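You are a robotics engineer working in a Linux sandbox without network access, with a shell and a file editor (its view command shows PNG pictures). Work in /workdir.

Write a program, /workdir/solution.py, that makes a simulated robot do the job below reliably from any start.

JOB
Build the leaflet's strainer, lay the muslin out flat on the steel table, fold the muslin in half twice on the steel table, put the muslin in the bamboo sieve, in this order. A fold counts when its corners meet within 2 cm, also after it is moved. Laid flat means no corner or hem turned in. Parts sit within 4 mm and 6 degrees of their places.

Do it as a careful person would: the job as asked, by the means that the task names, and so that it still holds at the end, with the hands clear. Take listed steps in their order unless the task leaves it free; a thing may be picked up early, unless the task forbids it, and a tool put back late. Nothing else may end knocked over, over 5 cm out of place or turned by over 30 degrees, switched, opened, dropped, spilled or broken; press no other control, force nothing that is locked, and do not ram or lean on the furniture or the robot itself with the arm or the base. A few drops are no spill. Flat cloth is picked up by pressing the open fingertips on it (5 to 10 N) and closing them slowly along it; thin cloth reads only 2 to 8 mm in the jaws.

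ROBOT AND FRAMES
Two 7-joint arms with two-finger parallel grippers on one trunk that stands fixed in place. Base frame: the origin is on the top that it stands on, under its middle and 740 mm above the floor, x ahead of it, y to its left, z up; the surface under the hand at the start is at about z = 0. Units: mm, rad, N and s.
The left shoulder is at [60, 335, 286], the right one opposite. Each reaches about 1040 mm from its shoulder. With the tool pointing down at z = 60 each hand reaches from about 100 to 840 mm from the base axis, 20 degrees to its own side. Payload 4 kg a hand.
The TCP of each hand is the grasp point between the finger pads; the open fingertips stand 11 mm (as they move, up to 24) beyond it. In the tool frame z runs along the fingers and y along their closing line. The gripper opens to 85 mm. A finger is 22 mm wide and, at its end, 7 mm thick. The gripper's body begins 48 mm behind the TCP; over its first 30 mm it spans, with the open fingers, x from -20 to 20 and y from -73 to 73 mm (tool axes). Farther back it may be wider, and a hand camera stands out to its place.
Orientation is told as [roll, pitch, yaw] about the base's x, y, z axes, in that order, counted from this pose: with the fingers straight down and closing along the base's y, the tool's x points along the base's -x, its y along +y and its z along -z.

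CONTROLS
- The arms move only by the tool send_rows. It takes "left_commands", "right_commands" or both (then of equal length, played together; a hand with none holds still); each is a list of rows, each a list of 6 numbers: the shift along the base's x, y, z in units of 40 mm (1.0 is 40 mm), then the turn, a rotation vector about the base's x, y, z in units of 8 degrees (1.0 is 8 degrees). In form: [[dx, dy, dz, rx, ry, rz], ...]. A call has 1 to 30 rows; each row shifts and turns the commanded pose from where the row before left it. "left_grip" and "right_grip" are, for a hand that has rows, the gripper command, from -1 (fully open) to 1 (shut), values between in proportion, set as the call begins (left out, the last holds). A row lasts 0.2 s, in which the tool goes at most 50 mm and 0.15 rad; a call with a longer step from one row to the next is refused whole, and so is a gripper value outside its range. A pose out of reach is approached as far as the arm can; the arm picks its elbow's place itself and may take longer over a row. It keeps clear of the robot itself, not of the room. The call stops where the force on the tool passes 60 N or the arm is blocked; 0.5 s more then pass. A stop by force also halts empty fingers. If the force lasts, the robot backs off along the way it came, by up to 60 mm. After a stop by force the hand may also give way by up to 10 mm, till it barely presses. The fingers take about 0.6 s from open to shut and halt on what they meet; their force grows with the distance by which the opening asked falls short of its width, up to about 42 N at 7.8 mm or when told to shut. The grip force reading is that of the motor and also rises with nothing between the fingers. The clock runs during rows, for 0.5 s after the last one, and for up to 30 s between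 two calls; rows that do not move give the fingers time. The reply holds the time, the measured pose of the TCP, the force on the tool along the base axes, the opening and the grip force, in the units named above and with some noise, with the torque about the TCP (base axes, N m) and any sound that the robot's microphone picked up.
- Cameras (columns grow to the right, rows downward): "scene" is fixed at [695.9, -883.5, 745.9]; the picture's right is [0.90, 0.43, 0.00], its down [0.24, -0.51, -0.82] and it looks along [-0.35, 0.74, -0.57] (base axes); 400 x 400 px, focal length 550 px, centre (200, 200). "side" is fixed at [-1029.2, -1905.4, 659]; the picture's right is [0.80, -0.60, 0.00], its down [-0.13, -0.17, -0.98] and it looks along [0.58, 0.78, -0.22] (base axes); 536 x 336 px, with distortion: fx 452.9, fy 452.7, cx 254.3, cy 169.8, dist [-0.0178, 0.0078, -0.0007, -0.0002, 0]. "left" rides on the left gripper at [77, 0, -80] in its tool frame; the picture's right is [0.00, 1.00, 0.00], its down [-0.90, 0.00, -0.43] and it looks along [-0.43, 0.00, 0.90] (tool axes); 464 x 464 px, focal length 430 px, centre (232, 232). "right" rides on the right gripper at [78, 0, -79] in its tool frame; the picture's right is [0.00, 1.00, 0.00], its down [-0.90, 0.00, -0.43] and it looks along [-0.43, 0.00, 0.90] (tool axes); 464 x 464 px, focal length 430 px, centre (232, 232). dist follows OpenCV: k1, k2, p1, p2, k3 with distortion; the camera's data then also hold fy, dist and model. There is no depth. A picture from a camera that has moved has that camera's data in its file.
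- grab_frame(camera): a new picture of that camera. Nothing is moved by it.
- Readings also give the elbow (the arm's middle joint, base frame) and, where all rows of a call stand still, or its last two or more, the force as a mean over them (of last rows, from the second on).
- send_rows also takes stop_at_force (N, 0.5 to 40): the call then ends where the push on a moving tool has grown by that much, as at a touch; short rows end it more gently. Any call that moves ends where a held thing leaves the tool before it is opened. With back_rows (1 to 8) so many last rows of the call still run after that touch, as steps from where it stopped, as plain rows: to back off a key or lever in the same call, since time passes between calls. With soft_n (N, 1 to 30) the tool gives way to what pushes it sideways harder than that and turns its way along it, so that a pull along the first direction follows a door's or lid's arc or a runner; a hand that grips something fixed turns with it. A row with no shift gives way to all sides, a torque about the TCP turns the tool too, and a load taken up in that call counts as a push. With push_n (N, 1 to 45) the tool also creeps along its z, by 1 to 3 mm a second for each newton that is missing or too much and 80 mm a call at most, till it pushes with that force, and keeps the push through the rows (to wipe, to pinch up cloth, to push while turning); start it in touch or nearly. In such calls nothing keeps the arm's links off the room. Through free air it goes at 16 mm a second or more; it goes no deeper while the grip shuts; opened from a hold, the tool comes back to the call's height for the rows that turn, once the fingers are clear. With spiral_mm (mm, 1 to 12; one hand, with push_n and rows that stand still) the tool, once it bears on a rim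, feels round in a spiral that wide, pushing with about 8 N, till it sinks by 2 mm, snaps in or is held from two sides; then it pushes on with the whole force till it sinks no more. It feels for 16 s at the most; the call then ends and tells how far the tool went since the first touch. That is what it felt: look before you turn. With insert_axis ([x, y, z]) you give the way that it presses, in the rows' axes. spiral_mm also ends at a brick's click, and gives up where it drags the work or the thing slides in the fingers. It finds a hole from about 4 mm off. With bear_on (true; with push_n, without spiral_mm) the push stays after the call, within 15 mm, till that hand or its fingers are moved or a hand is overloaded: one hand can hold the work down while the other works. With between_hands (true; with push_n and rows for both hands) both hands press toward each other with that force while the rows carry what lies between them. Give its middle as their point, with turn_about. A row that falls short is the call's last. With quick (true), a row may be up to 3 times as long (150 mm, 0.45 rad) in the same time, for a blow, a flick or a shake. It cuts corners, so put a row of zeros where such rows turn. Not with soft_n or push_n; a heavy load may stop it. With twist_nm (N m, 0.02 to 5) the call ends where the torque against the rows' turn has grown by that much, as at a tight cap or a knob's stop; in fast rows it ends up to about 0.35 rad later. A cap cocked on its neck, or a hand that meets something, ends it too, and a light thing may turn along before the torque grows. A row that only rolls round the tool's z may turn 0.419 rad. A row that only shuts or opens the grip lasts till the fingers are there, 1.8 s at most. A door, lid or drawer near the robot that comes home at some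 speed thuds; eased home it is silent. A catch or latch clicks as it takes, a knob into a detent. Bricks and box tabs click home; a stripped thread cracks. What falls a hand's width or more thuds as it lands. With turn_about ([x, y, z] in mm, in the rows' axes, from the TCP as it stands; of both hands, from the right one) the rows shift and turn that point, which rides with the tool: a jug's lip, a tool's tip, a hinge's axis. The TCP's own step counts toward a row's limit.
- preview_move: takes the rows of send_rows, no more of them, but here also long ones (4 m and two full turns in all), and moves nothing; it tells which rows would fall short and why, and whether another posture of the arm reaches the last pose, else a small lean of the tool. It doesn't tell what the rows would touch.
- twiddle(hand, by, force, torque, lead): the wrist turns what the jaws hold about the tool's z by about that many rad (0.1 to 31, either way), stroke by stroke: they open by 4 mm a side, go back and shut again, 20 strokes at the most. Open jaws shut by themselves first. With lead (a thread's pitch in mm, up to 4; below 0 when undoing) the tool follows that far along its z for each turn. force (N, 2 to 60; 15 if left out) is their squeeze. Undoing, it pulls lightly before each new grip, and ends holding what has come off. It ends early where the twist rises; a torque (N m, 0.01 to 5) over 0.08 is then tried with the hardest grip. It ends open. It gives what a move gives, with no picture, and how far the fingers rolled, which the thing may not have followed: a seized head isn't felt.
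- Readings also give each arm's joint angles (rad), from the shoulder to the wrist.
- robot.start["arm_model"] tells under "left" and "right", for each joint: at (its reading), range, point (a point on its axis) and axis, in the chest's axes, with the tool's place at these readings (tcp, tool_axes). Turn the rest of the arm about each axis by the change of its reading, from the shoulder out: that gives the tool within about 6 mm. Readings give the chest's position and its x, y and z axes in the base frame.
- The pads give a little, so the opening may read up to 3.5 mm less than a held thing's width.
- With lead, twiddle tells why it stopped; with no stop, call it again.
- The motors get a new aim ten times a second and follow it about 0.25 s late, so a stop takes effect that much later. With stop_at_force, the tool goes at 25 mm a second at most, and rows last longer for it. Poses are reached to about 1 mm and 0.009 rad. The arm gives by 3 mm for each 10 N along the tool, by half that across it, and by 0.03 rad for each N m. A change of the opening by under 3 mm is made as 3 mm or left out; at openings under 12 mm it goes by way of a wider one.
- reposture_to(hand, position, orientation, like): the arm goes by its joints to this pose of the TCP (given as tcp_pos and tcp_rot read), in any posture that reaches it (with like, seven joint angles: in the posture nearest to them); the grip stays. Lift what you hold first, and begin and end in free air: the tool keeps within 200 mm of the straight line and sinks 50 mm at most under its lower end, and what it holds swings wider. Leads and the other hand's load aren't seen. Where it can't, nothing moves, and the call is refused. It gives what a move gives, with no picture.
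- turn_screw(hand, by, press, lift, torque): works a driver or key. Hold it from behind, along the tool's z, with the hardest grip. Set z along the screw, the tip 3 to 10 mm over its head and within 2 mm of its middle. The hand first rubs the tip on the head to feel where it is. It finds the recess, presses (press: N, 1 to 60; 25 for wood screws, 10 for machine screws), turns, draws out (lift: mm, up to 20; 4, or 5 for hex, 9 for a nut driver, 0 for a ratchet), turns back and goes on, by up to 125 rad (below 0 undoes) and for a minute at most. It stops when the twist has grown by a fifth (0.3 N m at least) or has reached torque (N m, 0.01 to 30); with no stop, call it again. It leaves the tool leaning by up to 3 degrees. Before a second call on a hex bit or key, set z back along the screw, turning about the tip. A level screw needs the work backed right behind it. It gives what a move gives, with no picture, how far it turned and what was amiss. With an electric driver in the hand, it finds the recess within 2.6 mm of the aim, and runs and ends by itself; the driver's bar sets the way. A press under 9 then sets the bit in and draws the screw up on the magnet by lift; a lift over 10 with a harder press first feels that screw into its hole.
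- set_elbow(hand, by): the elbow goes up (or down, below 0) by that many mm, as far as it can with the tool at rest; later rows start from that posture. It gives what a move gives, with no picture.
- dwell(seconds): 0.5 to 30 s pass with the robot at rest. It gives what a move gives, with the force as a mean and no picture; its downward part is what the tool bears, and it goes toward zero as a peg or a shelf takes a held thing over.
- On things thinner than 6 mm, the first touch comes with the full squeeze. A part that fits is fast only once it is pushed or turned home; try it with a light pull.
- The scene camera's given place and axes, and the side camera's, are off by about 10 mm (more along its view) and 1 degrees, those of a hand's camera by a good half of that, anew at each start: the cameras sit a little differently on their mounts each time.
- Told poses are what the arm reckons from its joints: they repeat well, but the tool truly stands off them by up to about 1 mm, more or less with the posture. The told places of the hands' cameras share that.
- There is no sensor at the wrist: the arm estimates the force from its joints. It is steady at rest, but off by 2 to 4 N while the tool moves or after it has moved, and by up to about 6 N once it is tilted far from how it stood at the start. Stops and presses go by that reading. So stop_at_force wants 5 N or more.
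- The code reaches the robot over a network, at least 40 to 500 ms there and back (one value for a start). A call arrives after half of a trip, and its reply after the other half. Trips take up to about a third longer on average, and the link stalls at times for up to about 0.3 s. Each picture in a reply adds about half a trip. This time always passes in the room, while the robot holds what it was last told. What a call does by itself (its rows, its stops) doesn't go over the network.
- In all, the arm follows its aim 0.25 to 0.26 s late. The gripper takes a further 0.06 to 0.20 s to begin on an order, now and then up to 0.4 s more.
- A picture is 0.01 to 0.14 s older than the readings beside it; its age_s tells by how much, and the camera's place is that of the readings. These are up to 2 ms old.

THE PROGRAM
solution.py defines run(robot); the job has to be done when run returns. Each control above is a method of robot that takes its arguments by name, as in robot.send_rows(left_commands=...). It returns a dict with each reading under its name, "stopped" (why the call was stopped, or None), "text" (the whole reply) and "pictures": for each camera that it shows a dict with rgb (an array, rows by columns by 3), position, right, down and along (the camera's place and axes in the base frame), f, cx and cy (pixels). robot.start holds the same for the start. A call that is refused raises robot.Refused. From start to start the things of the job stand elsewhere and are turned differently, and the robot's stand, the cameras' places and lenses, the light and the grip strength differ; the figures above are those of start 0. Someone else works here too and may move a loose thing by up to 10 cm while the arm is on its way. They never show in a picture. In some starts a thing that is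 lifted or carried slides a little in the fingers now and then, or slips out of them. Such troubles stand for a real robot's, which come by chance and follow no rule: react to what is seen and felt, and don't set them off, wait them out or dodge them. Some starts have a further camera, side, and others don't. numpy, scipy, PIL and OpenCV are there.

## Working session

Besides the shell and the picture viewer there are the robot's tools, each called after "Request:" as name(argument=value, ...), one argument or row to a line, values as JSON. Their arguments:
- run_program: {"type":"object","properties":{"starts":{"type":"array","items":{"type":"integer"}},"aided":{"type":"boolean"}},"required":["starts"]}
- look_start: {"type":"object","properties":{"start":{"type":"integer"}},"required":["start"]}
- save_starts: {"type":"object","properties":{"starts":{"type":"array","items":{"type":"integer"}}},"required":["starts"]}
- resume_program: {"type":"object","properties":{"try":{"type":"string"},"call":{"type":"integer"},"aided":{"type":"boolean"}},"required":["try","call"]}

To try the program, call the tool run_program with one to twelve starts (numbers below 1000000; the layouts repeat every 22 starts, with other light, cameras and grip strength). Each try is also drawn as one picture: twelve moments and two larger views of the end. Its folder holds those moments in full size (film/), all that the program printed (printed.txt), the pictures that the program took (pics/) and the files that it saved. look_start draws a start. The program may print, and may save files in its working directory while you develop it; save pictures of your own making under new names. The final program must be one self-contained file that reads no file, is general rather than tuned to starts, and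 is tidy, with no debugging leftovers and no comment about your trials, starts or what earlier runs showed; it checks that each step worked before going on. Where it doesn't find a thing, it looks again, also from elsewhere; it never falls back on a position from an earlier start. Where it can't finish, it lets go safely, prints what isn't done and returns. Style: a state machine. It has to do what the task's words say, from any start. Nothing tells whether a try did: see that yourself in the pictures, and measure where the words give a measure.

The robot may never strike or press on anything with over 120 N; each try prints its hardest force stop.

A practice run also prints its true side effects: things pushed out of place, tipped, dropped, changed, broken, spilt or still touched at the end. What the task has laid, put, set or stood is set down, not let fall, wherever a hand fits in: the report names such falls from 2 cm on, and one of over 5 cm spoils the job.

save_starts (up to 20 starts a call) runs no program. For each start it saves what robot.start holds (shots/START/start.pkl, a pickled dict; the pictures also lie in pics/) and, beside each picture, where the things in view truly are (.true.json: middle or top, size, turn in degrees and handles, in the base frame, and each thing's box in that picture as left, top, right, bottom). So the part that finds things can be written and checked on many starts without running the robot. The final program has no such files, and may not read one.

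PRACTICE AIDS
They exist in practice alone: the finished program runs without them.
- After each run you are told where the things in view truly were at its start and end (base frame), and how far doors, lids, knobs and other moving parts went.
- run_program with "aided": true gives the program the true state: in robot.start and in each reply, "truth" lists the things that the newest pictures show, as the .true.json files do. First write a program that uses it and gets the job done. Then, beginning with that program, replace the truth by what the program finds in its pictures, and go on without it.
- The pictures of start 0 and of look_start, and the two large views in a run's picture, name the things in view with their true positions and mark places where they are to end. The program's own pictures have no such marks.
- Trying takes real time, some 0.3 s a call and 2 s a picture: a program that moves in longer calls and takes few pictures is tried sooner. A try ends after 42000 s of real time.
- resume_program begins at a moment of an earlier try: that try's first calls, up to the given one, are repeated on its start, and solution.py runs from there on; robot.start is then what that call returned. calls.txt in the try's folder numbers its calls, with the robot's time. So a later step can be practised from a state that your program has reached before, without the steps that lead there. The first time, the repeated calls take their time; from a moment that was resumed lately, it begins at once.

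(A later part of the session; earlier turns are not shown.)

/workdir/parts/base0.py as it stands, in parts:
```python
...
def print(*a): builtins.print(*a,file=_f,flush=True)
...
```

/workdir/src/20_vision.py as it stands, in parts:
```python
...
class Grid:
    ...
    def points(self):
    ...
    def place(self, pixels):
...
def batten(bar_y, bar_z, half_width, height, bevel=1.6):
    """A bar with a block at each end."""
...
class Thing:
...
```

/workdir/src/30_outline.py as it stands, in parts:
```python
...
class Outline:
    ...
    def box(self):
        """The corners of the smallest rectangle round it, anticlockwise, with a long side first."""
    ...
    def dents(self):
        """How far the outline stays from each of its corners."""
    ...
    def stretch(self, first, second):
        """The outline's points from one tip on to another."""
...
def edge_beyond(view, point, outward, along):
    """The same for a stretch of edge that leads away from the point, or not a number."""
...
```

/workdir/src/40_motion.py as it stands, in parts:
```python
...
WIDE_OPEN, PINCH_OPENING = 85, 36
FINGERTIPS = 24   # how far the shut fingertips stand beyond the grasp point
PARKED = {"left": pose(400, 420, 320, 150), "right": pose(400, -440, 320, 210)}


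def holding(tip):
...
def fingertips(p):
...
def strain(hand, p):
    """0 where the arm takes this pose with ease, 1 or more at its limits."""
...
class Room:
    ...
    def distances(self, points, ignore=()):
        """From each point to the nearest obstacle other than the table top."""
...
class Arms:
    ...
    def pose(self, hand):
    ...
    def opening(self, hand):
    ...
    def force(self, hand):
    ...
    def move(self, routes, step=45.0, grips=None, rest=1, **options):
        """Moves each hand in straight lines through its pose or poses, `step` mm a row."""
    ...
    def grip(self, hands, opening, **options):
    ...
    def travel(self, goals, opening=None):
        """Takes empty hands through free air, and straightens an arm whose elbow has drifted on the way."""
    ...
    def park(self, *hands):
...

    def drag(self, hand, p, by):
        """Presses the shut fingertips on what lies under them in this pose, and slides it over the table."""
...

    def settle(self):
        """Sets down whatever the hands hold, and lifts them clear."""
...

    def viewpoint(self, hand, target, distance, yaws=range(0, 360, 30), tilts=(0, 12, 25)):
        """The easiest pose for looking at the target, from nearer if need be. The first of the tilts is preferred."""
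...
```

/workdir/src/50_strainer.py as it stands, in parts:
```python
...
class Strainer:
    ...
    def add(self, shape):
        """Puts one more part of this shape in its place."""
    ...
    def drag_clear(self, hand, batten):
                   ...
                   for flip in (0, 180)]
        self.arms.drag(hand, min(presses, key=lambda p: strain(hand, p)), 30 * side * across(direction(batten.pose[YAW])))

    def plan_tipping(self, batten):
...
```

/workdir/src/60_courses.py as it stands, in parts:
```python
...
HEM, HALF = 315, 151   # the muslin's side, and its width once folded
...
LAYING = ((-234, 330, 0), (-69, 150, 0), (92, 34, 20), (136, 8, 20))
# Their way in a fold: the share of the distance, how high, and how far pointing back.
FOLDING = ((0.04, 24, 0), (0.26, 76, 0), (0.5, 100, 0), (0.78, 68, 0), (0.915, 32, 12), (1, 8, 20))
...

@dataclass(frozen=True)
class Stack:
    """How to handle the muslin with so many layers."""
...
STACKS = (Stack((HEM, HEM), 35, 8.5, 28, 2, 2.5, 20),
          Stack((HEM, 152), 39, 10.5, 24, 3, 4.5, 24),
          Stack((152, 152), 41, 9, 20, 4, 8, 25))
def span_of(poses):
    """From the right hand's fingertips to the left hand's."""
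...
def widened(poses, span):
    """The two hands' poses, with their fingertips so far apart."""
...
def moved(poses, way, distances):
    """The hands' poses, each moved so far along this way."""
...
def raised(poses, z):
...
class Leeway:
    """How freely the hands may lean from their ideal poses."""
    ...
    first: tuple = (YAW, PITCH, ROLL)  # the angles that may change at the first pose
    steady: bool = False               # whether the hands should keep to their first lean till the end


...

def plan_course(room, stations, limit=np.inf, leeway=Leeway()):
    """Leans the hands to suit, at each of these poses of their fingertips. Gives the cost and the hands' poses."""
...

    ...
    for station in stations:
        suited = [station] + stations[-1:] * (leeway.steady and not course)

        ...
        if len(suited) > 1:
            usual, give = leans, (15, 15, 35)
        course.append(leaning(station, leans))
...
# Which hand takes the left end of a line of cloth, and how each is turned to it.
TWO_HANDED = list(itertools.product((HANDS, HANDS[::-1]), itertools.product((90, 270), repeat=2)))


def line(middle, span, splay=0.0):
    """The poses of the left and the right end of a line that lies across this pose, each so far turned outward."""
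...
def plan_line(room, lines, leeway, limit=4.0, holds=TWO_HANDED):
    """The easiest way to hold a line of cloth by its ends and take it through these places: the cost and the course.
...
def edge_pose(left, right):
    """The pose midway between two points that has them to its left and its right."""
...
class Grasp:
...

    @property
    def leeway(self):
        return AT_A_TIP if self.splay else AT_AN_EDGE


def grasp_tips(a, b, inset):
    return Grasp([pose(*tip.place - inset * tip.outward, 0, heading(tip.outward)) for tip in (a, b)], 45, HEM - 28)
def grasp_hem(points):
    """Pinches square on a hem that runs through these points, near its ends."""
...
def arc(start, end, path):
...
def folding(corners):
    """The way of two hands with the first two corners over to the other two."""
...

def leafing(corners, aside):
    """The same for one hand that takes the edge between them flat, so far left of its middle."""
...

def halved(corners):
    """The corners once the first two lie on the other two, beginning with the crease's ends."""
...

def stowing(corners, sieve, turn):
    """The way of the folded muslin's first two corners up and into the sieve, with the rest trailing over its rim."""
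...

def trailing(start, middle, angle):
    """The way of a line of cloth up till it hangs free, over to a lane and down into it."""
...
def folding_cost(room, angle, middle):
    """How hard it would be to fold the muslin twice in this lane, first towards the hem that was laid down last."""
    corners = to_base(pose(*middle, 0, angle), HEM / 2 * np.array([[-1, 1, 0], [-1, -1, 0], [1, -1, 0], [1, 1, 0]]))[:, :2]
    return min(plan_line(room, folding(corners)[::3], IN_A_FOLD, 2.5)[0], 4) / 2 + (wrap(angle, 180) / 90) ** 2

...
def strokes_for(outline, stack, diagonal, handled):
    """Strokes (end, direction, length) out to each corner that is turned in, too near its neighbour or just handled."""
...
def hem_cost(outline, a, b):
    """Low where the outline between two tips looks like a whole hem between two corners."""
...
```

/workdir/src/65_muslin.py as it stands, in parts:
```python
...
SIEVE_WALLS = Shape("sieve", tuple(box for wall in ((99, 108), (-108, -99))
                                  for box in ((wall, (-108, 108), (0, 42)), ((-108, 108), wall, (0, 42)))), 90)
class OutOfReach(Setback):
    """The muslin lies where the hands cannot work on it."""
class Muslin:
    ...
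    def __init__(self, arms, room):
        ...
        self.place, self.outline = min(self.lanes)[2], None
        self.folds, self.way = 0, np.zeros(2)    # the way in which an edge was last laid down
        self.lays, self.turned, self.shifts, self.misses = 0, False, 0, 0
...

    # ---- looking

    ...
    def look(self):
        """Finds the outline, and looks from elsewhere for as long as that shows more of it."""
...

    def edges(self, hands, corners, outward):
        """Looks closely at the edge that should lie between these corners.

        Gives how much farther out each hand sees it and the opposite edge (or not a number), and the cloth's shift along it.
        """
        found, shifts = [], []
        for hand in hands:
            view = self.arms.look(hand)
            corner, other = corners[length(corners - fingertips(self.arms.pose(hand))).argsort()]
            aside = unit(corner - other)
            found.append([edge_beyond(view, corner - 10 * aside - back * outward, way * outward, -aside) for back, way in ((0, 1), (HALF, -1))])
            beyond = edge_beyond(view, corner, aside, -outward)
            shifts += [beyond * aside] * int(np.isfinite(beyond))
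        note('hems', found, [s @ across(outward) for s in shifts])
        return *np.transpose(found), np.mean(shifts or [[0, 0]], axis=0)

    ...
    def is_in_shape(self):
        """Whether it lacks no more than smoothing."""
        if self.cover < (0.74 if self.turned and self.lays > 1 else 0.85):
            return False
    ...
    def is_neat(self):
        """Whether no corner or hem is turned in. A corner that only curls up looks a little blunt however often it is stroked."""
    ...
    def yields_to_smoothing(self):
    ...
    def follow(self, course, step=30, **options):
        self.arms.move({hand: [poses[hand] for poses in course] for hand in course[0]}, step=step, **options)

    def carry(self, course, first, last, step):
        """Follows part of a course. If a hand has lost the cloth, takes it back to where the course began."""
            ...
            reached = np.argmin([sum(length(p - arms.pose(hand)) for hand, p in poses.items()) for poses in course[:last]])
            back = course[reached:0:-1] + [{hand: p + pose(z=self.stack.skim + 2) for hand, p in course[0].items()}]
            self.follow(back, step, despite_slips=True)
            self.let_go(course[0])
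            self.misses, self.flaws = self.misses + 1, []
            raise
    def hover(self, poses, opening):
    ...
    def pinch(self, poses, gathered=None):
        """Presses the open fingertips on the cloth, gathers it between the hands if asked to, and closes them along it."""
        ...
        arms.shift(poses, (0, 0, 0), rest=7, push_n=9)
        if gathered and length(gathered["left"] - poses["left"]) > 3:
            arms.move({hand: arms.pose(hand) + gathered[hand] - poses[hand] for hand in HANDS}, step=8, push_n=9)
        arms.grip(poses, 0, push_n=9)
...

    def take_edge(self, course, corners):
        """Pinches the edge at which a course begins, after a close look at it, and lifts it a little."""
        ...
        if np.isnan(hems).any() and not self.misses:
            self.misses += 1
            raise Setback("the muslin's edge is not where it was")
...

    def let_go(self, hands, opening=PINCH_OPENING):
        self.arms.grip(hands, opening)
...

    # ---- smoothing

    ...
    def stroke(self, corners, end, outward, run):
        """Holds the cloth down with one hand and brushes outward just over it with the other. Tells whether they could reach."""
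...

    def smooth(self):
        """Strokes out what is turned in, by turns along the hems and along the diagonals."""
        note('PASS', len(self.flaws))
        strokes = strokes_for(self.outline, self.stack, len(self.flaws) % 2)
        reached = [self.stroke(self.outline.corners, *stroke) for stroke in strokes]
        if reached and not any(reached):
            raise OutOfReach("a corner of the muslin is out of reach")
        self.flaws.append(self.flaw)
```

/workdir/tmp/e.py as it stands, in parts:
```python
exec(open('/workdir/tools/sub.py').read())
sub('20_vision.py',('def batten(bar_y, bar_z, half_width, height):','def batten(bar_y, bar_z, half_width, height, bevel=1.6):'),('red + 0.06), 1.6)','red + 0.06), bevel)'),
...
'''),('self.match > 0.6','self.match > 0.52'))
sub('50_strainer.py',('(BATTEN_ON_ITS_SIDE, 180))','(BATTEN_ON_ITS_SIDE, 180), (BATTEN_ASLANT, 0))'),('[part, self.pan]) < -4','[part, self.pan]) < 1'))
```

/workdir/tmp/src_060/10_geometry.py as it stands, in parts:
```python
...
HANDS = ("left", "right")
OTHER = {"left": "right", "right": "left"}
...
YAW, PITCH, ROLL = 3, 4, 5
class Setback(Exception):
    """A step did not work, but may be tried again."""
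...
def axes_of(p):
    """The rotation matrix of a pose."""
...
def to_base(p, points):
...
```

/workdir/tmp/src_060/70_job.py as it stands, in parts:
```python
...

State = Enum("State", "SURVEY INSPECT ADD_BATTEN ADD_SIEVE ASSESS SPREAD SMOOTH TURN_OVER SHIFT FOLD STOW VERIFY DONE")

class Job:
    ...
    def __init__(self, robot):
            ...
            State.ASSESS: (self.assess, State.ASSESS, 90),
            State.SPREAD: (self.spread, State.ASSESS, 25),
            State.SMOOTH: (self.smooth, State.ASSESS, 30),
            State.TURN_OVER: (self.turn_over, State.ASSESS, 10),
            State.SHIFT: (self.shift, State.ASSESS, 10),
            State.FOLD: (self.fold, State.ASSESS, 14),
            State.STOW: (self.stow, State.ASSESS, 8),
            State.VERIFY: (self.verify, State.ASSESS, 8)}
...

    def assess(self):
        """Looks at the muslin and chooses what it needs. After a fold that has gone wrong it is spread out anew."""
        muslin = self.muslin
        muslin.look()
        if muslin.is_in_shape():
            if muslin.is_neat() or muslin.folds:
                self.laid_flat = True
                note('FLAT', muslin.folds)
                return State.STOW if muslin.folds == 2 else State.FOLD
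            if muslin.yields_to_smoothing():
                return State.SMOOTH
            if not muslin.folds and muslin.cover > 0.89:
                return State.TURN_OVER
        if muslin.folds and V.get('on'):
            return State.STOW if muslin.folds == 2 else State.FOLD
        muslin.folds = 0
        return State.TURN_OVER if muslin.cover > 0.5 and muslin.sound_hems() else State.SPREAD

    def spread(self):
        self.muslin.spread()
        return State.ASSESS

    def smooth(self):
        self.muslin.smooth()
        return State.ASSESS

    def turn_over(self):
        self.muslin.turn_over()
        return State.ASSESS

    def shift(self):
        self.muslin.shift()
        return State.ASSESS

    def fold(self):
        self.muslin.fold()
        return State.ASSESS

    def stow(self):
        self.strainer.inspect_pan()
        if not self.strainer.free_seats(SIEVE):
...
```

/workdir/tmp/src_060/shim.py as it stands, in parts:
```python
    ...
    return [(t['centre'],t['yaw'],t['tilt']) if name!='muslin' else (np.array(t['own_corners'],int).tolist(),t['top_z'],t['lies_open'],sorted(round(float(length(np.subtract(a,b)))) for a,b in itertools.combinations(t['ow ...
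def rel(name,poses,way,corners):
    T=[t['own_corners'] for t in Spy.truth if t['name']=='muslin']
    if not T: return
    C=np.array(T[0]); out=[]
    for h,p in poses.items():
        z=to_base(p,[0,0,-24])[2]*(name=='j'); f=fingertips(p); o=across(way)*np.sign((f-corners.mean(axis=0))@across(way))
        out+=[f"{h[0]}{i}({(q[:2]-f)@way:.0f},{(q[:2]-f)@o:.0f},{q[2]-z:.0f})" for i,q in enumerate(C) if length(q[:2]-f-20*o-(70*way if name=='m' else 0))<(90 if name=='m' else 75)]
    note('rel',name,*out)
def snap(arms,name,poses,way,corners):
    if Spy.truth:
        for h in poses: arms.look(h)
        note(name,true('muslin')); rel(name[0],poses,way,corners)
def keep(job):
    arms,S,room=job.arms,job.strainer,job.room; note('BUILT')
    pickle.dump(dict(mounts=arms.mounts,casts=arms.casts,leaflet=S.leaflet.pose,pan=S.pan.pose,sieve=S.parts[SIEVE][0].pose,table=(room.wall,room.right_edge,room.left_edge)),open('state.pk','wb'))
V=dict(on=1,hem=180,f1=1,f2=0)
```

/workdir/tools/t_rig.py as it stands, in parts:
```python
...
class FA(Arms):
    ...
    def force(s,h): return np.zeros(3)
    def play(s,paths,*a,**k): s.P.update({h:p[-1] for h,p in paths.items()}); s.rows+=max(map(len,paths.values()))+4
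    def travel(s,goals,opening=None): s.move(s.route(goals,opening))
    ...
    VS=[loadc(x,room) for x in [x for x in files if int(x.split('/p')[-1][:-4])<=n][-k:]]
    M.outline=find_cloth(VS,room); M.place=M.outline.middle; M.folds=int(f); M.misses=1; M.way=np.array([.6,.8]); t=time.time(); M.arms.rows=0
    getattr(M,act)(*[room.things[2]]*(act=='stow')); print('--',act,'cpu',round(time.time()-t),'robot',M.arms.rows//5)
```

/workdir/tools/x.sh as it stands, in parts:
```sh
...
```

Request:
resume_program(
  try="065_start103",
  call=197,
  aided=true,
)

```text
start 103: the program ran to its end; ended at 542 s after 33 calls; force stops 0; side effects: none; picture: runs/066_start103/film.png
truly, at the start (base frame, mm): sieve batten middle [442.0, 260.0, 13.0], turned -86.0 degrees; sieve batten middle [590.0, 158.0, 13.0], turned -50.0 degrees; bamboo sieve middle [269.0, 189.0, 21.0], turned 75.0 degrees; muslin middle [382.0, -80.0, 14.0], its own corners [[494.0, -103.0, 1.0], [461.0, -7.0, 1.0], [313.0, -92.0, 1.0], [300.0, -174.0, 1.0]], 26% lying open; steel table top [320.0, -54.0, 0.0], turned 90.0 degrees; bamboo sieve top [269.0, 189.0, 4.0], turned -105.0 degrees; light switch rocker middle [734.0, 150.0, 453.0], turned to 7.0 degrees (shut -7.0, open 7.0); strainer leaflet middle [610.0, -188.0, 133.0], turned -90.0 degrees; blue syrup pan middle [340.0, -370.0, 38.0], turned 0.0 degrees
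truly, at the end (base frame, mm): sieve batten middle [342.0, -316.0, 79.0], turned 0.0 degrees; bamboo sieve middle [340.0, -371.0, 104.0], turned 90.0 degrees; muslin middle [331.0, 198.0, 6.0], its own corners [[408.0, 112.0, 8.0], [393.0, 118.0, 17.0], [396.0, 131.0, 1.0], [417.0, 140.0, 1.0]], 26% lying open; steel table top [320.0, -54.0, 0.0], turned 90.0 degrees; light switch rocker middle [734.0, 150.0, 453.0], turned to 7.0 degrees (shut -7.0, open 7.0); strainer leaflet middle [610.0, -188.0, 133.0], turned -90.0 degrees
truly, parts that move: light switch rocker turns from -7 (shut) to 7 (open) degrees: 7 at the start, 7 to 7 on the way, 7 at the end
```

```bash
cd /workdir && tools/x.sh 4 0.6 1; d=$(ls -d runs/* | tail -1); python3 tools/pk.py 5 0.6 $(ls $d/p*.pkl | tail -10 | awk 'NR%2==1')
```

```text
02:29:29
[6] LOOK 4 0.44 [281.8 153.5 282.2 158. ] [9. 3.3 1.9 2.2] [330.3 251.9] [([[408, 427, 5], [398, 419, -6], [394, 112, 1], [411, 117, 15]], 17.0, 0.5, [17, 23, 303, 307, 310, 315])]
[6] FOLD leaf 0.02 [[407.4 427.6] [252.6 426.3] [250.5 112.6] [409.5 112.7]] [([335.4, 428. , -3. , 180.5, 0. , 90. ]), ([335.6, 336.6, 70.2, 180.4, 0. , -35. ]), ([335.4, 142.6, 56.1, 180.1, -0. , -56. ])]
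[11] rel back [[408, 427, 5], [398, 419, -6], [394, 112, 1], [411, 117, 15]] [17, 23, 303, 307, 310, 315]
[14] rel in [[408, 427, 5], [398, 419, -6], [394, 112, 1], [411, 117, 15]] [17, 23, 303, 307, 310, 315]
[15] pinched 1.9 [-0.4 3.1 1.9]
[18] rel up [[395, 416, 47], [366, 417, 31], [396, 134, 1], [411, 146, 17]] [25, 33, 272, 275, 286, 286]
[21] rel mid [[385, 149, 43], [389, 168, 60], [396, 134, 1], [411, 146, 17]] [25, 26, 37, 46, 53, 68]
[24] rel e l0(25,71,14) l1(16,60,27) l2(5,61,1) l3(-4,81,1)
[28] rel u l0(24,73,8) l1(18,58,17) l2(5,61,1) l3(-4,82,1)
[31] ! reposture_to []
[33] LOOK 2 0.26 [157. 167.7 167.3 152.7] [ 7.9 12.4 3.9 5.5] [332.3 195.4] [([[408, 112, 8], [393, 118, 17], [396, 131, 1], [417, 140, 1]], 25.0, 0.26, [18, 21, 23, 24, 30, 36])]
```

View /workdir/tmp/v.png

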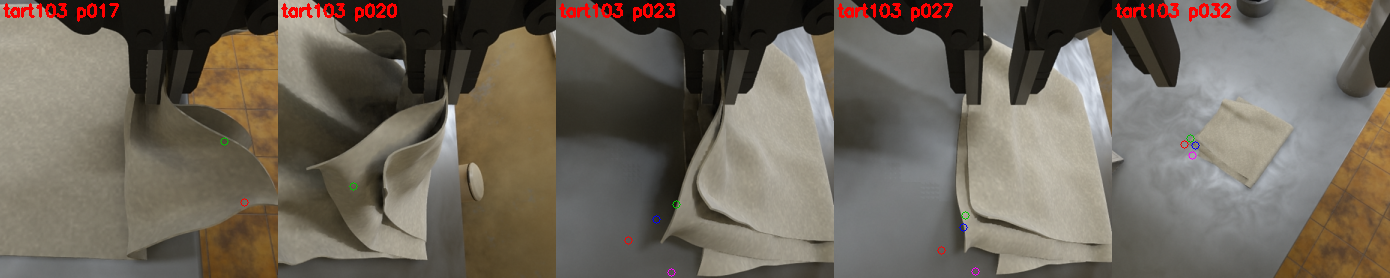

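```bash
cd /workdir && python3 - <<'EOF'
import glob,pickle,numpy as np,collections
c=collections.Counter(); L=set()
for f in glob.glob('runs/04[2-9]*/state.pk')+glob.glob('runs/051*/state.pk'):
    s=pickle.load(open(f,'rb')); c[float(s['table'][2])]+=1; L.add((int(round(s['table'][2]/50)*50),int(round(s['leaflet'][0],-1)),int(round(s['leaflet'][1]/30)*30),int(round(s['leaflet'][3]/6)*6),int(round(s['pan'][0],-1)),int(round(s['pan'][1],-1))))
print(sorted(c.items())); print(sorted(L))
EOF
```

```text
[(400.0, 20), (403.0, 1), (448.0, 19), (451.0, 28), (499.0, 2)]
[(400, 440, -120, 0, 290, -370), (400, 490, -120, 0, 340, -370), (400, 500, -180, -6, 340, -370), (400, 500, -150, -6, 340, -370), (400, 500, -150, 0, 340, -370), (400, 510, -180, 0, 340, -370), (400, 520, -180, -6, 340, -370), (400, 520, -180, 0, 340, -370), (400, 520, -120, 0, 340, -370), (450, 480, -120, 0, 340, -320), (450, 490, -180, 0, 340, -320), (450, 490, -150, 0, 340, -320), (450, 490, -120, 0, 340, -320), (450, 500, -180, 6, 340, -320), (450, 500, -90, 0, 340, -320), (450, 510, -180, 0, 340, -320), (450, 510, -150, -6, 340, -320), (450, 510, -150, 0, 340, -320), (450, 510, -120, -6, 340, -320), (450, 510, -120, 6, 340, -320), (450, 520, -180, 0, 340, -320), (450, 520, -150, 0, 340, -320), (450, 520, -90, 0, 340, -320), (500, 450, -30, 0, 290, -270)]
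```

```bash
cd /workdir && cat > tmp/e1.py <<'EOF'
exec(open('/workdir/tools/sub.py').read())
cut('40_motion.py','    def drag(','    def settle','''    def drag(self, hand, path, opening):
        """Presses the fingertips on what lies under them in the first of these poses, and slides it through the others."""
        self.park(OTHER[hand])
        self.travel({hand: path[0] + pose(z=90)}, opening)
        self.move({hand: path[0] + pose(z=30)}, rest=0)
        self.move({hand: path[0] + pose(z=4)}, step=10, stop_at_force=9)
        self.shift([hand], (0, 0, 0), rest=6, push_n=7)
        self.move({hand: self.pose(hand) + np.subtract(path[1:], path[0])}, step=10, push_n=7)
        self.shift([hand], (0, 0, 90), step=25)

''')
sub('50_strainer.py',('''        self.arms.drag(hand, min(presses, key=lambda p: strain(hand, p)), 30 * side * across(direction(batten.pose[YAW])))
''','''        press = min(presses, key=lambda p: strain(hand, p))
        self.arms.drag(hand, [press, press + pose(*30 * side * across(direction(batten.pose[YAW])))], 0)
'''))
cut('60_courses.py','# Their way in a fold','@dataclass(frozen=True)\nclass Stack','''# Their way in the first fold: the share of the distance, how high, and how far pointing back.
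FOLDING = ((0.04, 24, 0), (0.26, 76, 0), (0.5, 100, 0), (0.78, 68, 0), (0.915, 32, 12), (1, 8, 20))
DRAWN, SHORT = 15, 16   # how far a pinch draws the cloth in, and how far that way stops short: a crease does not roll back

# Folded cloth is slid over the table's edge and taken there by its faces, with a level hand.
OVERHANG, BITE = 27, 23
LEAFING = ((0, -11, -90), (0.02, 12, -50), (0.1, 28, 0), (0.22, 46, 35), (0.42, 62, 55), (0.78, 62, 60), (0.9, 36, 56), (1, 14, 50))
PULLED = 22             # how far the cloth slides as its edge is rolled over
# The way up from the table and down into the sieve: how far ahead of the place of rest, how high, and how far pointing back.
LIFTING = ((0, -11, -90), (4, 25, -70), (45, 130, -50), (90, 280, -45))
STOWING = ((185, 193, -50), (185, 125, -50), (100, 80, -48), (30, 40, -42), (0, 13, -38))


''')
cut('60_courses.py','    steady: bool','def plan_course','''    then: tuple = None                 # the give after that, if the hands should keep to their first lean


AT_A_TIP = Leeway(first=(YAW, PITCH))
AT_AN_EDGE = Leeway((22, 40, 35), (PITCH,))
IN_A_FOLD = Leeway((22, 40, 35), (PITCH,), (15, 15, 35))
IN_A_STROKE = Leeway((45, 25, 35))
IN_A_SLIDE = Leeway((1, 40, 1), (PITCH,), (1, 1, 1))
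HELD_FLAT = Leeway((8, 8, 30), ())


''')
sub('60_courses.py',('(leeway.steady and not course)','bool(leeway.then and not course)'),('leans, (15, 15, 35)','leans, leeway.then'),
('''TWO_HANDED = list(itertools.product((HANDS, HANDS[::-1]), itertools.product((90, 270), repeat=2)))
''','''TWO_HANDED = list(itertools.product((HANDS, HANDS[::-1]), itertools.product((90, 270), repeat=2)))
ONE_HANDED = [([hand], [yaw]) for hand in HANDS for yaw in (90, 270)]
'''))
cut('60_courses.py','def leafing','def halved','''def leafing(corners):
    """The same for one hand that takes the edge between them flat."""
    a, b, c, d = corners
    return [[p] for p in arc(placed(edge_pose(a, b), pose(BITE)), placed(edge_pose(d, c), pose(-BITE - PULLED)), LEAFING)]


def slides_to_edge(room, corners):
    """Ways for the cloth's middle after which its first two corners jut over the table's left edge, each with its cost."""
    way = corners[2:].mean(axis=0) - corners[:2].mean(axis=0)
    start, turn = pose(*corners.mean(axis=0), 0, heading(way)), wrap(-90 - heading(way))
    rim = to_local(start, at_height(np.vstack([between(corners[k - 1], corners[k], 6) for k in range(4)]), 5))
    for x, early in itertools.product((330, 370, 410), (1, 0.5, 0)):
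        goal = pose(x, room.left_edge + OVERHANG - length(way) / 2, 0, start[YAW] + turn)
        path = [start, goal - pose(0, 50, 0, (1 - early) * turn), goal]
        free = min(room.distances(to_base(p, rim)).min() for a, b in zip(path, path[1:]) for p in between(a, b, 6))
        yield (max(0, 40 - free) / 25) ** 2 + (1 - early) / 10, path


''')
cut('60_courses.py','def stowing','def trailing','''def stowing(corners, aside, sieve):
    """The way of one hand with the edge between the first two corners, held so far left of its middle, into the sieve."""
    a, b, c, d = corners
    start = placed(edge_pose(a, b), pose(BITE, aside))
    floor = pose(*sieve[:2], sieve[2] + 4, start[YAW] + wrap(sieve[YAW] - start[YAW], 90))
    end = placed(floor, pose(BITE + 8 - length(a + b - c - d) / 4, aside))
    return [[placed(rest, pose(ahead, 0, z, 0, tilt))] for rest, path in ((start, LIFTING), (end, STOWING)) for ahead, z, tilt in path]


''')
sub('60_courses.py',(' / 2 + (wrap(angle, 180) / 90) ** 2',' / 2'),('fold the muslin twice in this lane, first towards','fold the muslin in this lane towards'),
('[placed(rest, pose(ahead, 0, z, 0, tilt))]','[placed(rest, pose(ahead, 0, z)) + pose(pitch=tilt)]'))
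cut('65_muslin.py','    def edges(','    @property\n    def stack','''    def edges(self, hands, corners, outward):
        """Looks closely, with a camera for each or one for both, at the edge that should lie between these corners.

        Gives how much farther out it and the opposite edge lie at each of them (or not a number), and their shift along it.
        """
        found, shifts = [], []
        for view, corner, other in zip([self.arms.look(hand) for hand in hands] * 2, corners, corners[::-1]):
            aside = unit(corner - other)
            found.append([edge_beyond(view, corner - 10 * aside - back * outward, way * outward, -aside) for back, way in ((0, 1), (HALF, -1))])
            beyond = edge_beyond(view, corner, aside, -outward)
            shifts += [beyond * aside] * int(np.isfinite(beyond))
        note('hems', found, [s @ across(outward) for s in shifts])
        return *np.transpose(found), np.mean(shifts or [[0, 0]], axis=0)

''')
cut('65_muslin.py','    def take_edge','    def let_go','''    def clamp(self, course):
        """Takes the edge that juts over the table's between the level fingers, in the first pose of a course."""
        arms, ((hand, p),) = self.arms, course[0].items()
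        beside = placed(p, pose(z=45))
        arms.travel({hand: beside + pose(z=130)}, 52)
        arms.move({hand: beside - pose(z=10)}, step=25, rest=2)
        arms.move({hand: p - pose(z=10)}, step=8, stop_at_force=9)
        arms.shift([hand], (0, 0, 10), rest=0)
        arms.grip([hand], 0, rest=1)
        note('pinched', [arms.opening(hand)], arms.force(hand))
        snap(arms, 'c', course[0])
        if arms.opening(hand) < 0.4:
            arms.move({hand: [beside, beside + pose(z=200)]}, grips={hand: 20})
            raise Setback("the muslin's edge is not where it was")

''')
cut('65_muslin.py','    def let_go','    # ---- smoothing','''    def let_go(self, poses, by=(0, 0, 20), opening=PINCH_OPENING):
        """Opens the fingers, draws them out of the cloth by this shift, and lifts them."""
        self.arms.grip(poses, opening)
        self.arms.shift(poses, by, step=8, rest=0)
        snap(self.arms, 'u', poses)
        self.arms.shift(poses, (0, 0, 70), step=25, rest=0)
        self.flaws = []

    def slide(self, options):
        """Slides the muslin under spread fingertips through the easiest of these paths, each given after its cost."""
        best, plan = 4.0, None
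        for extra, path, *more in options:
            cost, course = plan_line(self.room, [[p] for p in path], IN_A_SLIDE, best - extra, ONE_HANDED)
            if course:
                best, plan = cost + extra, (course, path, *more)
        note('SLIDE', best, plan)
        if plan is None:
            raise OutOfReach("the muslin cannot be slid that way")
        (hand,) = plan[0][0]
        self.arms.drag(hand, [poses[hand] + pose(z=self.stack.skim - 13) for poses in plan[0]], WIDE_OPEN)
        self.place = self.place + (plan[1][-1] - plan[1][0])[:2]
        return plan[1:]

    def shift(self):
        """Draws it by its leading edge to a lane that suits the way it lies, or else a little way aside."""
        yaw = heading(self.outline.box[1] - self.outline.box[0])
        way = min(lane for lane in self.lanes if abs(wrap(lane[1] - yaw, 90)) <= 8)[2] - self.place
        if length(way) < 35 or self.misses:
            way += 55 * direction(270 + 135 * self.shifts)
        self.shifts, self.misses, rim = self.shifts + 1, self.misses + 1, self.outline.points
        lead = rim[(unit(rim - self.place) @ way).argmax()] - 35 * unit(way)
        starts = [(share, pose(*lead + share * (self.place - lead), 0, heading(way) + 90)) for share in (0, 0.5, 1)]
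        self.slide((share + abs(turn) / 90, [start + pose(yaw=turn), start + pose(*way, 0, turn)])
                   for share, start in starts for turn in (0, 45, -45, 90))

    def bring_to_edge(self, choices):
        """Slides it till the first two of its corners, in one of these orders, jut over the table. Gives the corners then."""
        path, corners = self.slide((*slide, corners) for corners in choices for slide in slides_to_edge(self.room, corners))
        self.open_sides = [direction(heading(side) + path[-1][YAW] - path[0][YAW]) for side in self.open_sides]
        return to_base(path[-1], to_local(path[0], at_height(corners, 0)))[:, :2]

''')
cut('65_muslin.py','    def smooth(self)',None,'''    def smooth(self):
        """Strokes out what is turned in, by turns along the hems and along the diagonals."""
        note('PASS', len(self.flaws))
        corners = self.outline.corners
        handled = (corners - self.place) @ self.open_sides[0] > 0 if self.folds and not self.flaws else [False] * 4
        reached = [self.stroke(corners, *stroke) for stroke in strokes_for(self.outline, self.stack, len(self.flaws) % 2, handled)]
        if not all(reached) and (self.folds or not any(reached)):
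            raise OutOfReach("a corner of the muslin is out of reach")
        self.flaws.append(self.flaw)

    # ---- laying out

    def grasps(self):
        """Ways to take hold of what may be the ends of a hem, the likeliest first."""
        outline = self.outline

        def cost(pair):
            tried = sum(length(tip.place - place) < 60 for tip in pair for place in self.tried)
            return hem_cost(outline, *pair) + tried * (0.3 + 0.3 * self.misses + 1.2 * (self.cover < self.hoped))

        if self.is_in_shape():
            order = sorted(range(4), key=lambda k: outline.dents[[k - 1, k]].max())
            return [grasp_hem(np.linspace(*outline.corners[[k - 1, k]], 150)) for k in order]
        pairs = sorted((pair for pair in itertools.permutations(outline.tips, 2) if length(pair[0].place - pair[1].place) > 130), key=cost)
        note('PAIR', [round(cost(pair), 2) for pair in pairs[:3]])
        return [grasp_hem(outline.stretch(a, b)) if self.cover > V['edge'] and max(a.angle, b.angle) < 125 and min(a.angle, b.angle) > 60
                else grasp_tips(a, b, 16 + 5 * (self.misses % 3)) for a, b in pairs[:10]]

    def plan_laying(self, grasp, flipped, lanes):
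        """The easiest way to lift the muslin and lay it in a lane, with the same or the other face up.

        Gives the course up, the course down, and the muslin's middle then.
        """
        ends = [place.copy() for place in grasp.places[::1 if flipped else -1]]
        start, splay, way = edge_pose(*ends), 180 - grasp.splay if flipped else grasp.splay, (ends[0] - ends[1])[:2]
        span = min(length(way), HEM - 58)
        gathered = [end - pose(*side * unit(way) * (length(way) - span) / 2) for end, side in zip(ends, (1, -1))]
        lifting = [ends, gathered, [end + pose(z=60) for end in gathered]]
        holds = [hold for hold in TWO_HANDED if plan_line(self.room, lifting[:1], grasp.leeway, 2, [hold])[1]]
        for end, side in zip(itertools.chain(*lifting), itertools.cycle((1, -1))):
            end[YAW] = start[YAW] + side * splay + wrap(end[YAW] - start[YAW] - side * splay)
        best, plan = min(lanes)[0] + 3, None
        for extra, angle, middle in sorted((cost + abs(wrap(angle - start[YAW])) / 300, angle, middle) for cost, angle, middle in lanes):
            if extra + 0.25 > best:
                break
            lines = lifting + [line(p, grasp.span, splay) for p in trailing(start, middle, angle)]
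            cost, course = plan_line(self.room, lines, grasp.leeway, min(2, best - extra), holds)
            if course:
                best, plan = cost + extra, (course[:3] + [widened(poses, span) for poses in course[3:-3]], course[-4:], middle)
        return plan

    def lay_out(self):
        """Lifts the muslin by what may be a hem, draws that taut and lays it out.

        One that is in shape already is flipped, so that corners tucked under it come to lie on top.
        """
        arms, in_shape = self.arms, self.is_in_shape()
        for grasp in self.grasps():
            plan = self.plan_laying(grasp, in_shape or self.cover < 0.5, self.folding_lanes if self.cover > 0.5 else self.lanes)
            if plan:
                break
        else:
            raise OutOfReach("no hem of the muslin is within reach")
        note('GRASP', grasp.splay, in_shape)
        up, down, middle = plan
        self.tried, self.hoped = [fingertips(p) for p in up[0].values()], 0.0
        self.hover(up[0], STACKS[0].opening)
        self.pinch(up[0], up[1])
        self.carry(up[1:], 1, 2, 30)
        self.follow(up[3:], 40, despite_slips=True)
        if grasp.span > length(span_of(up[-1])) + 8:
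            taut = self.follow(down[:1], 3, stop_at_force=7, despite_slips=True)
            down = [widened(poses, length(span_of({hand: arms.pose(hand) for hand in HANDS})) - 6 * taut) for poses in down]
        note('stretch', grasp.span, length(span_of(down[0])), [arms.opening(h) for h in HANDS])
        self.follow([widened(poses, length(span_of(poses)) - 2) for poses in down[1:]], despite_slips=True)
        self.tried, self.hoped = [fingertips(p) for p in down[-1].values()], self.cover + 0.1
        self.place, self.turned, self.misses = middle, in_shape, 0
        self.laid_towards = unit(np.mean(self.tried, axis=0) - middle)
        self.let_go(down[-1], (*14 * self.laid_towards, 30), 24)

    # ---- folding and stowing

    def fold_first(self):
        """Lays one hem on the opposite one, and goes on till the cameras show the crease in the middle."""
        options = []
        for k in range(4):
            corners = np.roll(self.outline.corners, -k, axis=0)
            cost, course = plan_line(self.room, folding(corners), IN_A_FOLD, 2.5)
            options.append((cost + 1.5 * (unit(corners[3] - corners[0]) @ self.laid_towards * V['hem'] < 0.7), course, corners))
        _, course, corners = min(options, key=lambda option: option[0])
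        note('FOLD', 0, [o[0] for o in options], course and [p[3:] for p in course[0].values()], course and [p[3:] for p in course[-1].values()])
        if course is None:
            raise OutOfReach("the muslin's corners are out of reach")
        hands, far = course[0], corners[:1:-1]
        way = direction(edge_pose(*far)[YAW])
        self.hover(course[0], self.stack.opening)
        hems, _, shift = self.edges(hands, corners[:2], -way)
        if np.isnan(hems).any() and not self.misses:
            self.misses += 1
            raise Setback("the muslin's edge is not where it was")
        course[:2] = [moved(moved(poses, -way, np.nan_to_num(hems)), shift, 1) for poses in course[:2]]
        rel('b', course[0], way, far)
        self.pinch(course[0])
        self.carry(course, 1, 2, 30)
        self.carry(course, 2, -2, 18)
        for first in (True, False):
            hems, creases, shift = self.edges(hands, far - DRAWN * way, way)
            rel('m', course[-1], way, far)
            more = np.nan_to_num(1.3 * (hems + creases - 7), nan=9 * first).clip(0, 25)
            course[-3:] = [moved(moved(poses, way, more), shift, first) for poses in course[-3:]]
            self.carry(course, -3, -2, 10)
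        self.follow(course[-2:], 12, despite_slips=True)
        self.open_sides, self.place, self.misses = [way], halved(corners).mean(axis=0), 0
        self.let_go(hands, (*14 * way, 30), 24)

    def fold_second(self):
        """Takes one end of the strip at the table's edge, and turns it over like a page onto the other."""
        corners = self.bring_to_edge(np.roll(self.outline.corners, k, axis=0) for k in (1, 3))
        far, (cost, course) = corners[:1:-1], plan_line(self.room, leafing(corners), HELD_FLAT, holds=ONE_HANDED[:2])
        note('FOLD', 1, cost, corners)
        if course is None:
            raise OutOfReach("the muslin's end is out of reach")
        way = direction(edge_pose(*far)[YAW])
        self.clamp(course)
        self.carry(course, 1, 3, 14)
        self.arms.travel({"right": self.arms.viewpoint("right", at_height(far.mean(axis=0) - 45 * way, 0), 250, [240, 270], (12, 25))})
        hems, _, shift = self.edges(["right"], far - PULLED * way, way)
        rel('m', course[-1], way, far)
        self.arms.park("right")
        course[4:] = [moved(poses, shift + np.nan_to_num(hems).mean() * way + 3 * self.open_sides[0], 1) for poses in course[4:]]
        self.carry(course, 3, -2, 18)
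        self.follow(course[-2:], 12, despite_slips=True)
        self.open_sides, self.place = self.open_sides + [way], halved(corners).mean(axis=0)
        self.let_go(course[0], (*30 * way, 14), 14)

    def stow(self, sieve):
        """Takes all four corners of the folded muslin at the table's edge, and trails it into the sieve."""
        open_side, open_end = self.open_sides[::V['side']]
        corners = self.bring_to_edge([max((np.roll(self.outline.corners, k, axis=0) for k in range(4)),
                                          key=lambda corners: corners[:2].sum(axis=0) @ open_side)])
        aside = V['aside'] * np.sign((corners[0] - corners[1]) @ self.open_sides[::V['side']][1])
        self.room.things = [Thing(SIEVE_WALLS, sieve.pose) if thing is sieve else thing for thing in self.room.things]
        cost, course = plan_line(self.room, stowing(corners, aside, sieve.pose), HELD_FLAT, holds=ONE_HANDED[:2])
        note('STOW', cost, course and [c['left'][3:] for c in course[-5:]])
        if course is None:
            raise OutOfReach("the folded muslin is out of reach")
        self.arms.travel({"right": ASIDE})
        self.clamp(course)
        self.carry(course, 1, 3, 20)
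        self.carry(course, 3, -4, 30)
        self.follow(course[-4:], 15, despite_slips=True)
        snap(self.arms, 'e', course[0])
        self.let_go(course[0], 40 * axes_of(course[-1]["left"])[:, 2], 16)
''')
cut('65_muslin.py','        self.folds, self.way = 0','    # ---- looking','''        self.open_sides = []                    # for each fold, the direction from its crease to its edges
        self.laid_towards, self.turned = np.zeros(2), False
        self.flaws = []                         # how rumpled it was before each smoothing since it was last put down
        self.tried, self.hoped = [], 0.0        # where it was last held, and the cover that should have come of it
        self.shifts = self.misses = 0

''')
sub('65_muslin.py',('''    @property
    def stack(self):''','''    @property
    def folds(self):
        return len(self.open_sides)

    @property
    def stack(self):'''),('self.turned and self.lays > 1','self.turned and not self.folds'),
('        self.arms.move({hand: [poses[hand] for poses in course]','        return self.arms.move({hand: [poses[hand] for poses in course]'),
('self.misses, self.flaws = self.misses + 1, []','self.misses += 1'),
('[{hand: p + pose(z=self.stack.skim + 2) for hand, p in course[0].items()}]','[raised(course[0], 5)]'))
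sub('40_motion.py',('"right": pose(400, -440, 320, 210)}\n','"right": pose(400, -440, 320, 210)}\nASIDE = pose(300, -640, 420, 150)   # the right hand\'s place while the left one is over the pan\n'))
cut('70_job.py','    def assess','    def stow','''    def assess(self):
        """Looks at the muslin and chooses what it needs. After a fold that has gone wrong it is laid out anew."""
        muslin = self.muslin
        muslin.look()
        if muslin.outline.points[:, 1].max() > self.room.left_edge - 10:
            return State.SHIFT
        if muslin.is_in_shape():
            if muslin.folds == 2:
                return State.STOW
            if muslin.folds == 1:
                return State.FOLD_AGAIN if muslin.flaws else State.SMOOTH
            if not muslin.is_neat():
                if muslin.yields_to_smoothing():
                    return State.SMOOTH
            elif muslin.turned or not V['must']:
                self.laid_flat = True
                return State.FOLD
        muslin.open_sides = []
        return State.LAY_OUT

    def lay_out(self):
        self.muslin.lay_out()
        return State.ASSESS

    def smooth(self):
        self.muslin.smooth()
        return State.ASSESS

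    def shift(self):
        self.muslin.shift()
        return State.ASSESS

    def fold(self):
        self.muslin.fold_first()
        return State.ASSESS

    def fold_again(self):
        self.muslin.fold_second()
        return State.ASSESS

''')
sub('70_job.py',('ASSESS SPREAD SMOOTH TURN_OVER SHIFT FOLD STOW','ASSESS LAY_OUT SMOOTH SHIFT FOLD FOLD_AGAIN STOW'),('State.SPREAD: (self.spread, State.ASSESS, 25)','State.LAY_OUT: (self.lay_out, State.ASSESS, 30)'),
('            State.TURN_OVER: (self.turn_over, State.ASSESS, 10),\n',''),('            State.STOW:','            State.FOLD_AGAIN: (self.fold_again, State.ASSESS, 8),\n            State.STOW:'))
cut('shim.py','def rel(','def keep','''def rel(name,poses,way,corners):
    T=[t['own_corners'] for t in Spy.truth if t['name']=='muslin']
    if not T: return
    C=np.array(T[0]); out=[]
    for h,p in poses.items():
        f=fingertips(p); o=across(way)*np.sign((f-corners.mean(axis=0))@across(way))
        out+=[f"{h[0]}{i}({(q[:2]-f)@way:.0f},{(q[:2]-f)@o:.0f},{q[2]:.0f})" for i,q in enumerate(C) if length(q[:2]-f)<110]
    note('rel',name,*out)
def snap(arms,name,poses):
    if Spy.truth:
        for h in poses: arms.look(h)
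        T=true('muslin'); note('snap',name,T and T[0][0],T and T[0][3])
''')
sub('shim.py',('V=dict(on=1,hem=180,f1=1,f2=0)','V=dict(on=1,hem=1,must=1,edge=0.5,side=1,aside=25)'))
EOF
python3 tmp/e1.py; cat > tmp/r.py <<'EOF'
def run(robot):
  try:
    job=restore(Spy(robot)); M=job.muslin; M.look(); C=np.array(true('muslin')[0][0])[:,:2]; M.laid_towards=unit(C[1]+C[2]-C[0]-C[3]); M.turned=True
    job.states[State.SURVEY]=(lambda:State.FOLD,None,1); job.states[State.ASSESS]=(job.assess,State.ASSESS,3); job.run()
  except Exception as e: note(traceback.format_exc()); print('EXC',e)
EOF
tools/mk.sh tmp/st.py tmp/r.py
sed -i 's/M.folds=int(f); M.misses=1; M.way=np.array(\[.6,.8\]);/M.open_sides=[unit(M.outline.corners[k]-M.outline.corners[1]) for k in (2,0)][:int(f)]; M.misses=1; M.laid_towards=np.array([.6,.8]); M.flaws=[];/' tools/t_rig.py
grep -c LOOK runs/051_start114/log.txt; python3 tools/t_rig.py '051_start114' 0:0:lay_out,1:0:lay_out,5:0:lay_out,5:0:shift,7:0:fold_first,8:1:smooth,8:1:fold_second,9:2:stow 2>&1 | cut -c1-200
```

```text
10
PAIR [(1.91), (1.94), (2.5)]
GRASP 45 False
pinched [2, 2]
Traceback (most recent call last):
  File "/workdir/tools/t_rig.py", line 24, in <module>
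    getattr(M,act)(*[room.things[2]]*(act=='stow')); print('--',act,'cpu',round(time.time()-t),'robot',M.arms.rows//5)
    ~~~~~~~~~~~~~~^^^^^^^^^^^^^^^^^^^^^^^^^^^^^^^^^
  File "/workdir/solution.py", line 1797, in lay_out
    down = [widened(poses, length(span_of({hand: arms.pose(hand) for hand in HANDS})) - 6 * taut) for poses in down]
                                                                                        ~~^~~~~~
TypeError: unsupported operand type(s) for *: 'int' and 'NoneType'
```

```bash
cd /workdir && python3 - <<'EOF'
exec(open('/workdir/tools/sub.py').read())
sub('65_muslin.py',('''        if gathered and length(gathered["left"] - poses["left"]) > 3:
''','''        if gathered and length(span_of(gathered) - span_of(poses)) > 8:
'''))
EOF
sed -i 's/s.rows+=max(map(len,paths.values()))+4/s.rows+=max(map(len,paths.values()))+4; return False/' tools/t_rig.py; tools/mk.sh tmp/st.py tmp/r.py;  python3 tools/t_rig.py '051_start114' 0:0:lay_out,1:0:lay_out,5:0:lay_out,5:0:shift,7:0:fold_first,8:1:smooth,8:1:fold_second,9:2:stow 2>&1 | cut -c1-200
```

```text
PAIR [(1.91), (1.94), (2.5)]
GRASP 45 False
pinched [2, 2]
stretch 287 287.0 [2, 2]
-- lay_out cpu 2 robot 28
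PAIR [(2.06), (2.58), (2.68)]
GRASP 0 False
pinched [2, 2]
stretch 259 259.0 [2, 2]
-- lay_out cpu 1 robot 26
GRASP 0 True
pinched [2, 2]
stretch 259 259.0 [2, 2]
-- lay_out cpu 2 robot 27
SLIDE 0.0 ([{'right': array([309. ,  46.9,  24. , 262.5,   0. ,   0. ]
-- shift cpu 0 robot 15
FOLD 0 [(inf), (inf), (inf), (1.5961244099911973)] [array([237.4, -12. ,   2. ]), array([237.4,   0. ,   2. ])] [array([238.9, -12. , -20. ]), array([238.9,   0. , -20. ])]
hems [[(2.6000000000000725), nan], [nan, nan]] [(-0.7997212984137139), (1.9993032460341855)]
pinched [2, 2]
hems [[(14.900000000000105), nan], [nan, nan]] [(0.4999999999984499)]
hems [[(14.900000000000105), nan], [nan, nan]] [(0.4999999999984499)]
-- fold_first cpu 1 robot 23
PASS 0
stroke None left [461.  260.   24.7 189.6   0.    6. ] [0.  0.  4.5 0.  0.  0. ] [0. 0. 0.] [0. 0. 0.]
stroke None left [325.3  69.1  25.3 101.    0.  -18. ] [0.  0.  4.5 0.  0.  0. ] [0. 0. 0.] [0. 0. 0.]
-- smooth cpu 2 robot 27
SLIDE 0.02 ([{'left': array([426.2, 143.6,  25. , 145.2,  -6. ,   0. ])
FOLD 1 0.15 [[408.  473.1] [252.  476.9] [253.  158.8] [407.  162.5]]
pinched [2] [0. 0. 0.]
hems [[nan, nan], [nan, nan]] []
-- fold_second cpu 0 robot 50
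SLIDE 0.0 ([{'left': array([468.4, 203.8,  24. , 144.2,   0. ,   0. ])
STOW 0.81 [array([180.7,   0. ,  50. ]), array([180.7,   0. ,  50. ]),
pinched [2] [0. 0. 0.]
-- stow cpu 0 robot 48
```

Request:
resume_program(
  try="049_start103",
  call=145,
  aided=true,
)

```text
start 103: the program ran to its end; ended at 638 s after 106 calls; force stops 0; side effects: none; picture: runs/067_start103/film.png
truly, at the start (base frame, mm): sieve batten middle [442.0, 260.0, 13.0], turned -86.0 degrees; sieve batten middle [590.0, 158.0, 13.0], turned -50.0 degrees; bamboo sieve middle [269.0, 189.0, 21.0], turned 75.0 degrees; muslin middle [382.0, -80.0, 14.0], its own corners [[494.0, -103.0, 1.0], [461.0, -7.0, 1.0], [313.0, -92.0, 1.0], [300.0, -174.0, 1.0]], 26% lying open; steel table top [320.0, -54.0, 0.0], turned 90.0 degrees; bamboo sieve top [269.0, 189.0, 4.0], turned -105.0 degrees; light switch rocker middle [734.0, 150.0, 453.0], turned to 7.0 degrees (shut -7.0, open 7.0); strainer leaflet middle [610.0, -188.0, 133.0], turned -90.0 degrees; blue syrup pan middle [340.0, -370.0, 38.0], turned 0.0 degrees
truly, at the end (base frame, mm): sieve batten middle [341.0, -426.0, 79.0], turned 0.0 degrees; sieve batten middle [342.0, -316.0, 79.0], turned 0.0 degrees; bamboo sieve middle [340.0, -371.0, 104.0], turned 90.0 degrees; muslin middle [350.0, -375.0, 93.0], its own corners [[408.0, -316.0, 90.0], [405.0, -303.0, 111.0], [407.0, -289.0, 88.0], [412.0, -295.0, 103.0]], 23% lying open; steel table top [320.0, -54.0, 0.0], turned 90.0 degrees; bamboo sieve top [340.0, -371.0, 87.0], turned 180.0 degrees; blue syrup pan middle [340.0, -370.0, 38.0], turned 0.0 degrees; strainer leaflet middle [610.0, -188.0, 133.0], turned -90.0 degrees; light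 switch rocker middle [734.0, 150.0, 453.0], turned to 7.0 degrees (shut -7.0, open 7.0)
truly, parts that move: light switch rocker turns from -7 (shut) to 7 (open) degrees: 7 at the start, 7 to 7 on the way, 7 at the end
Done.
```

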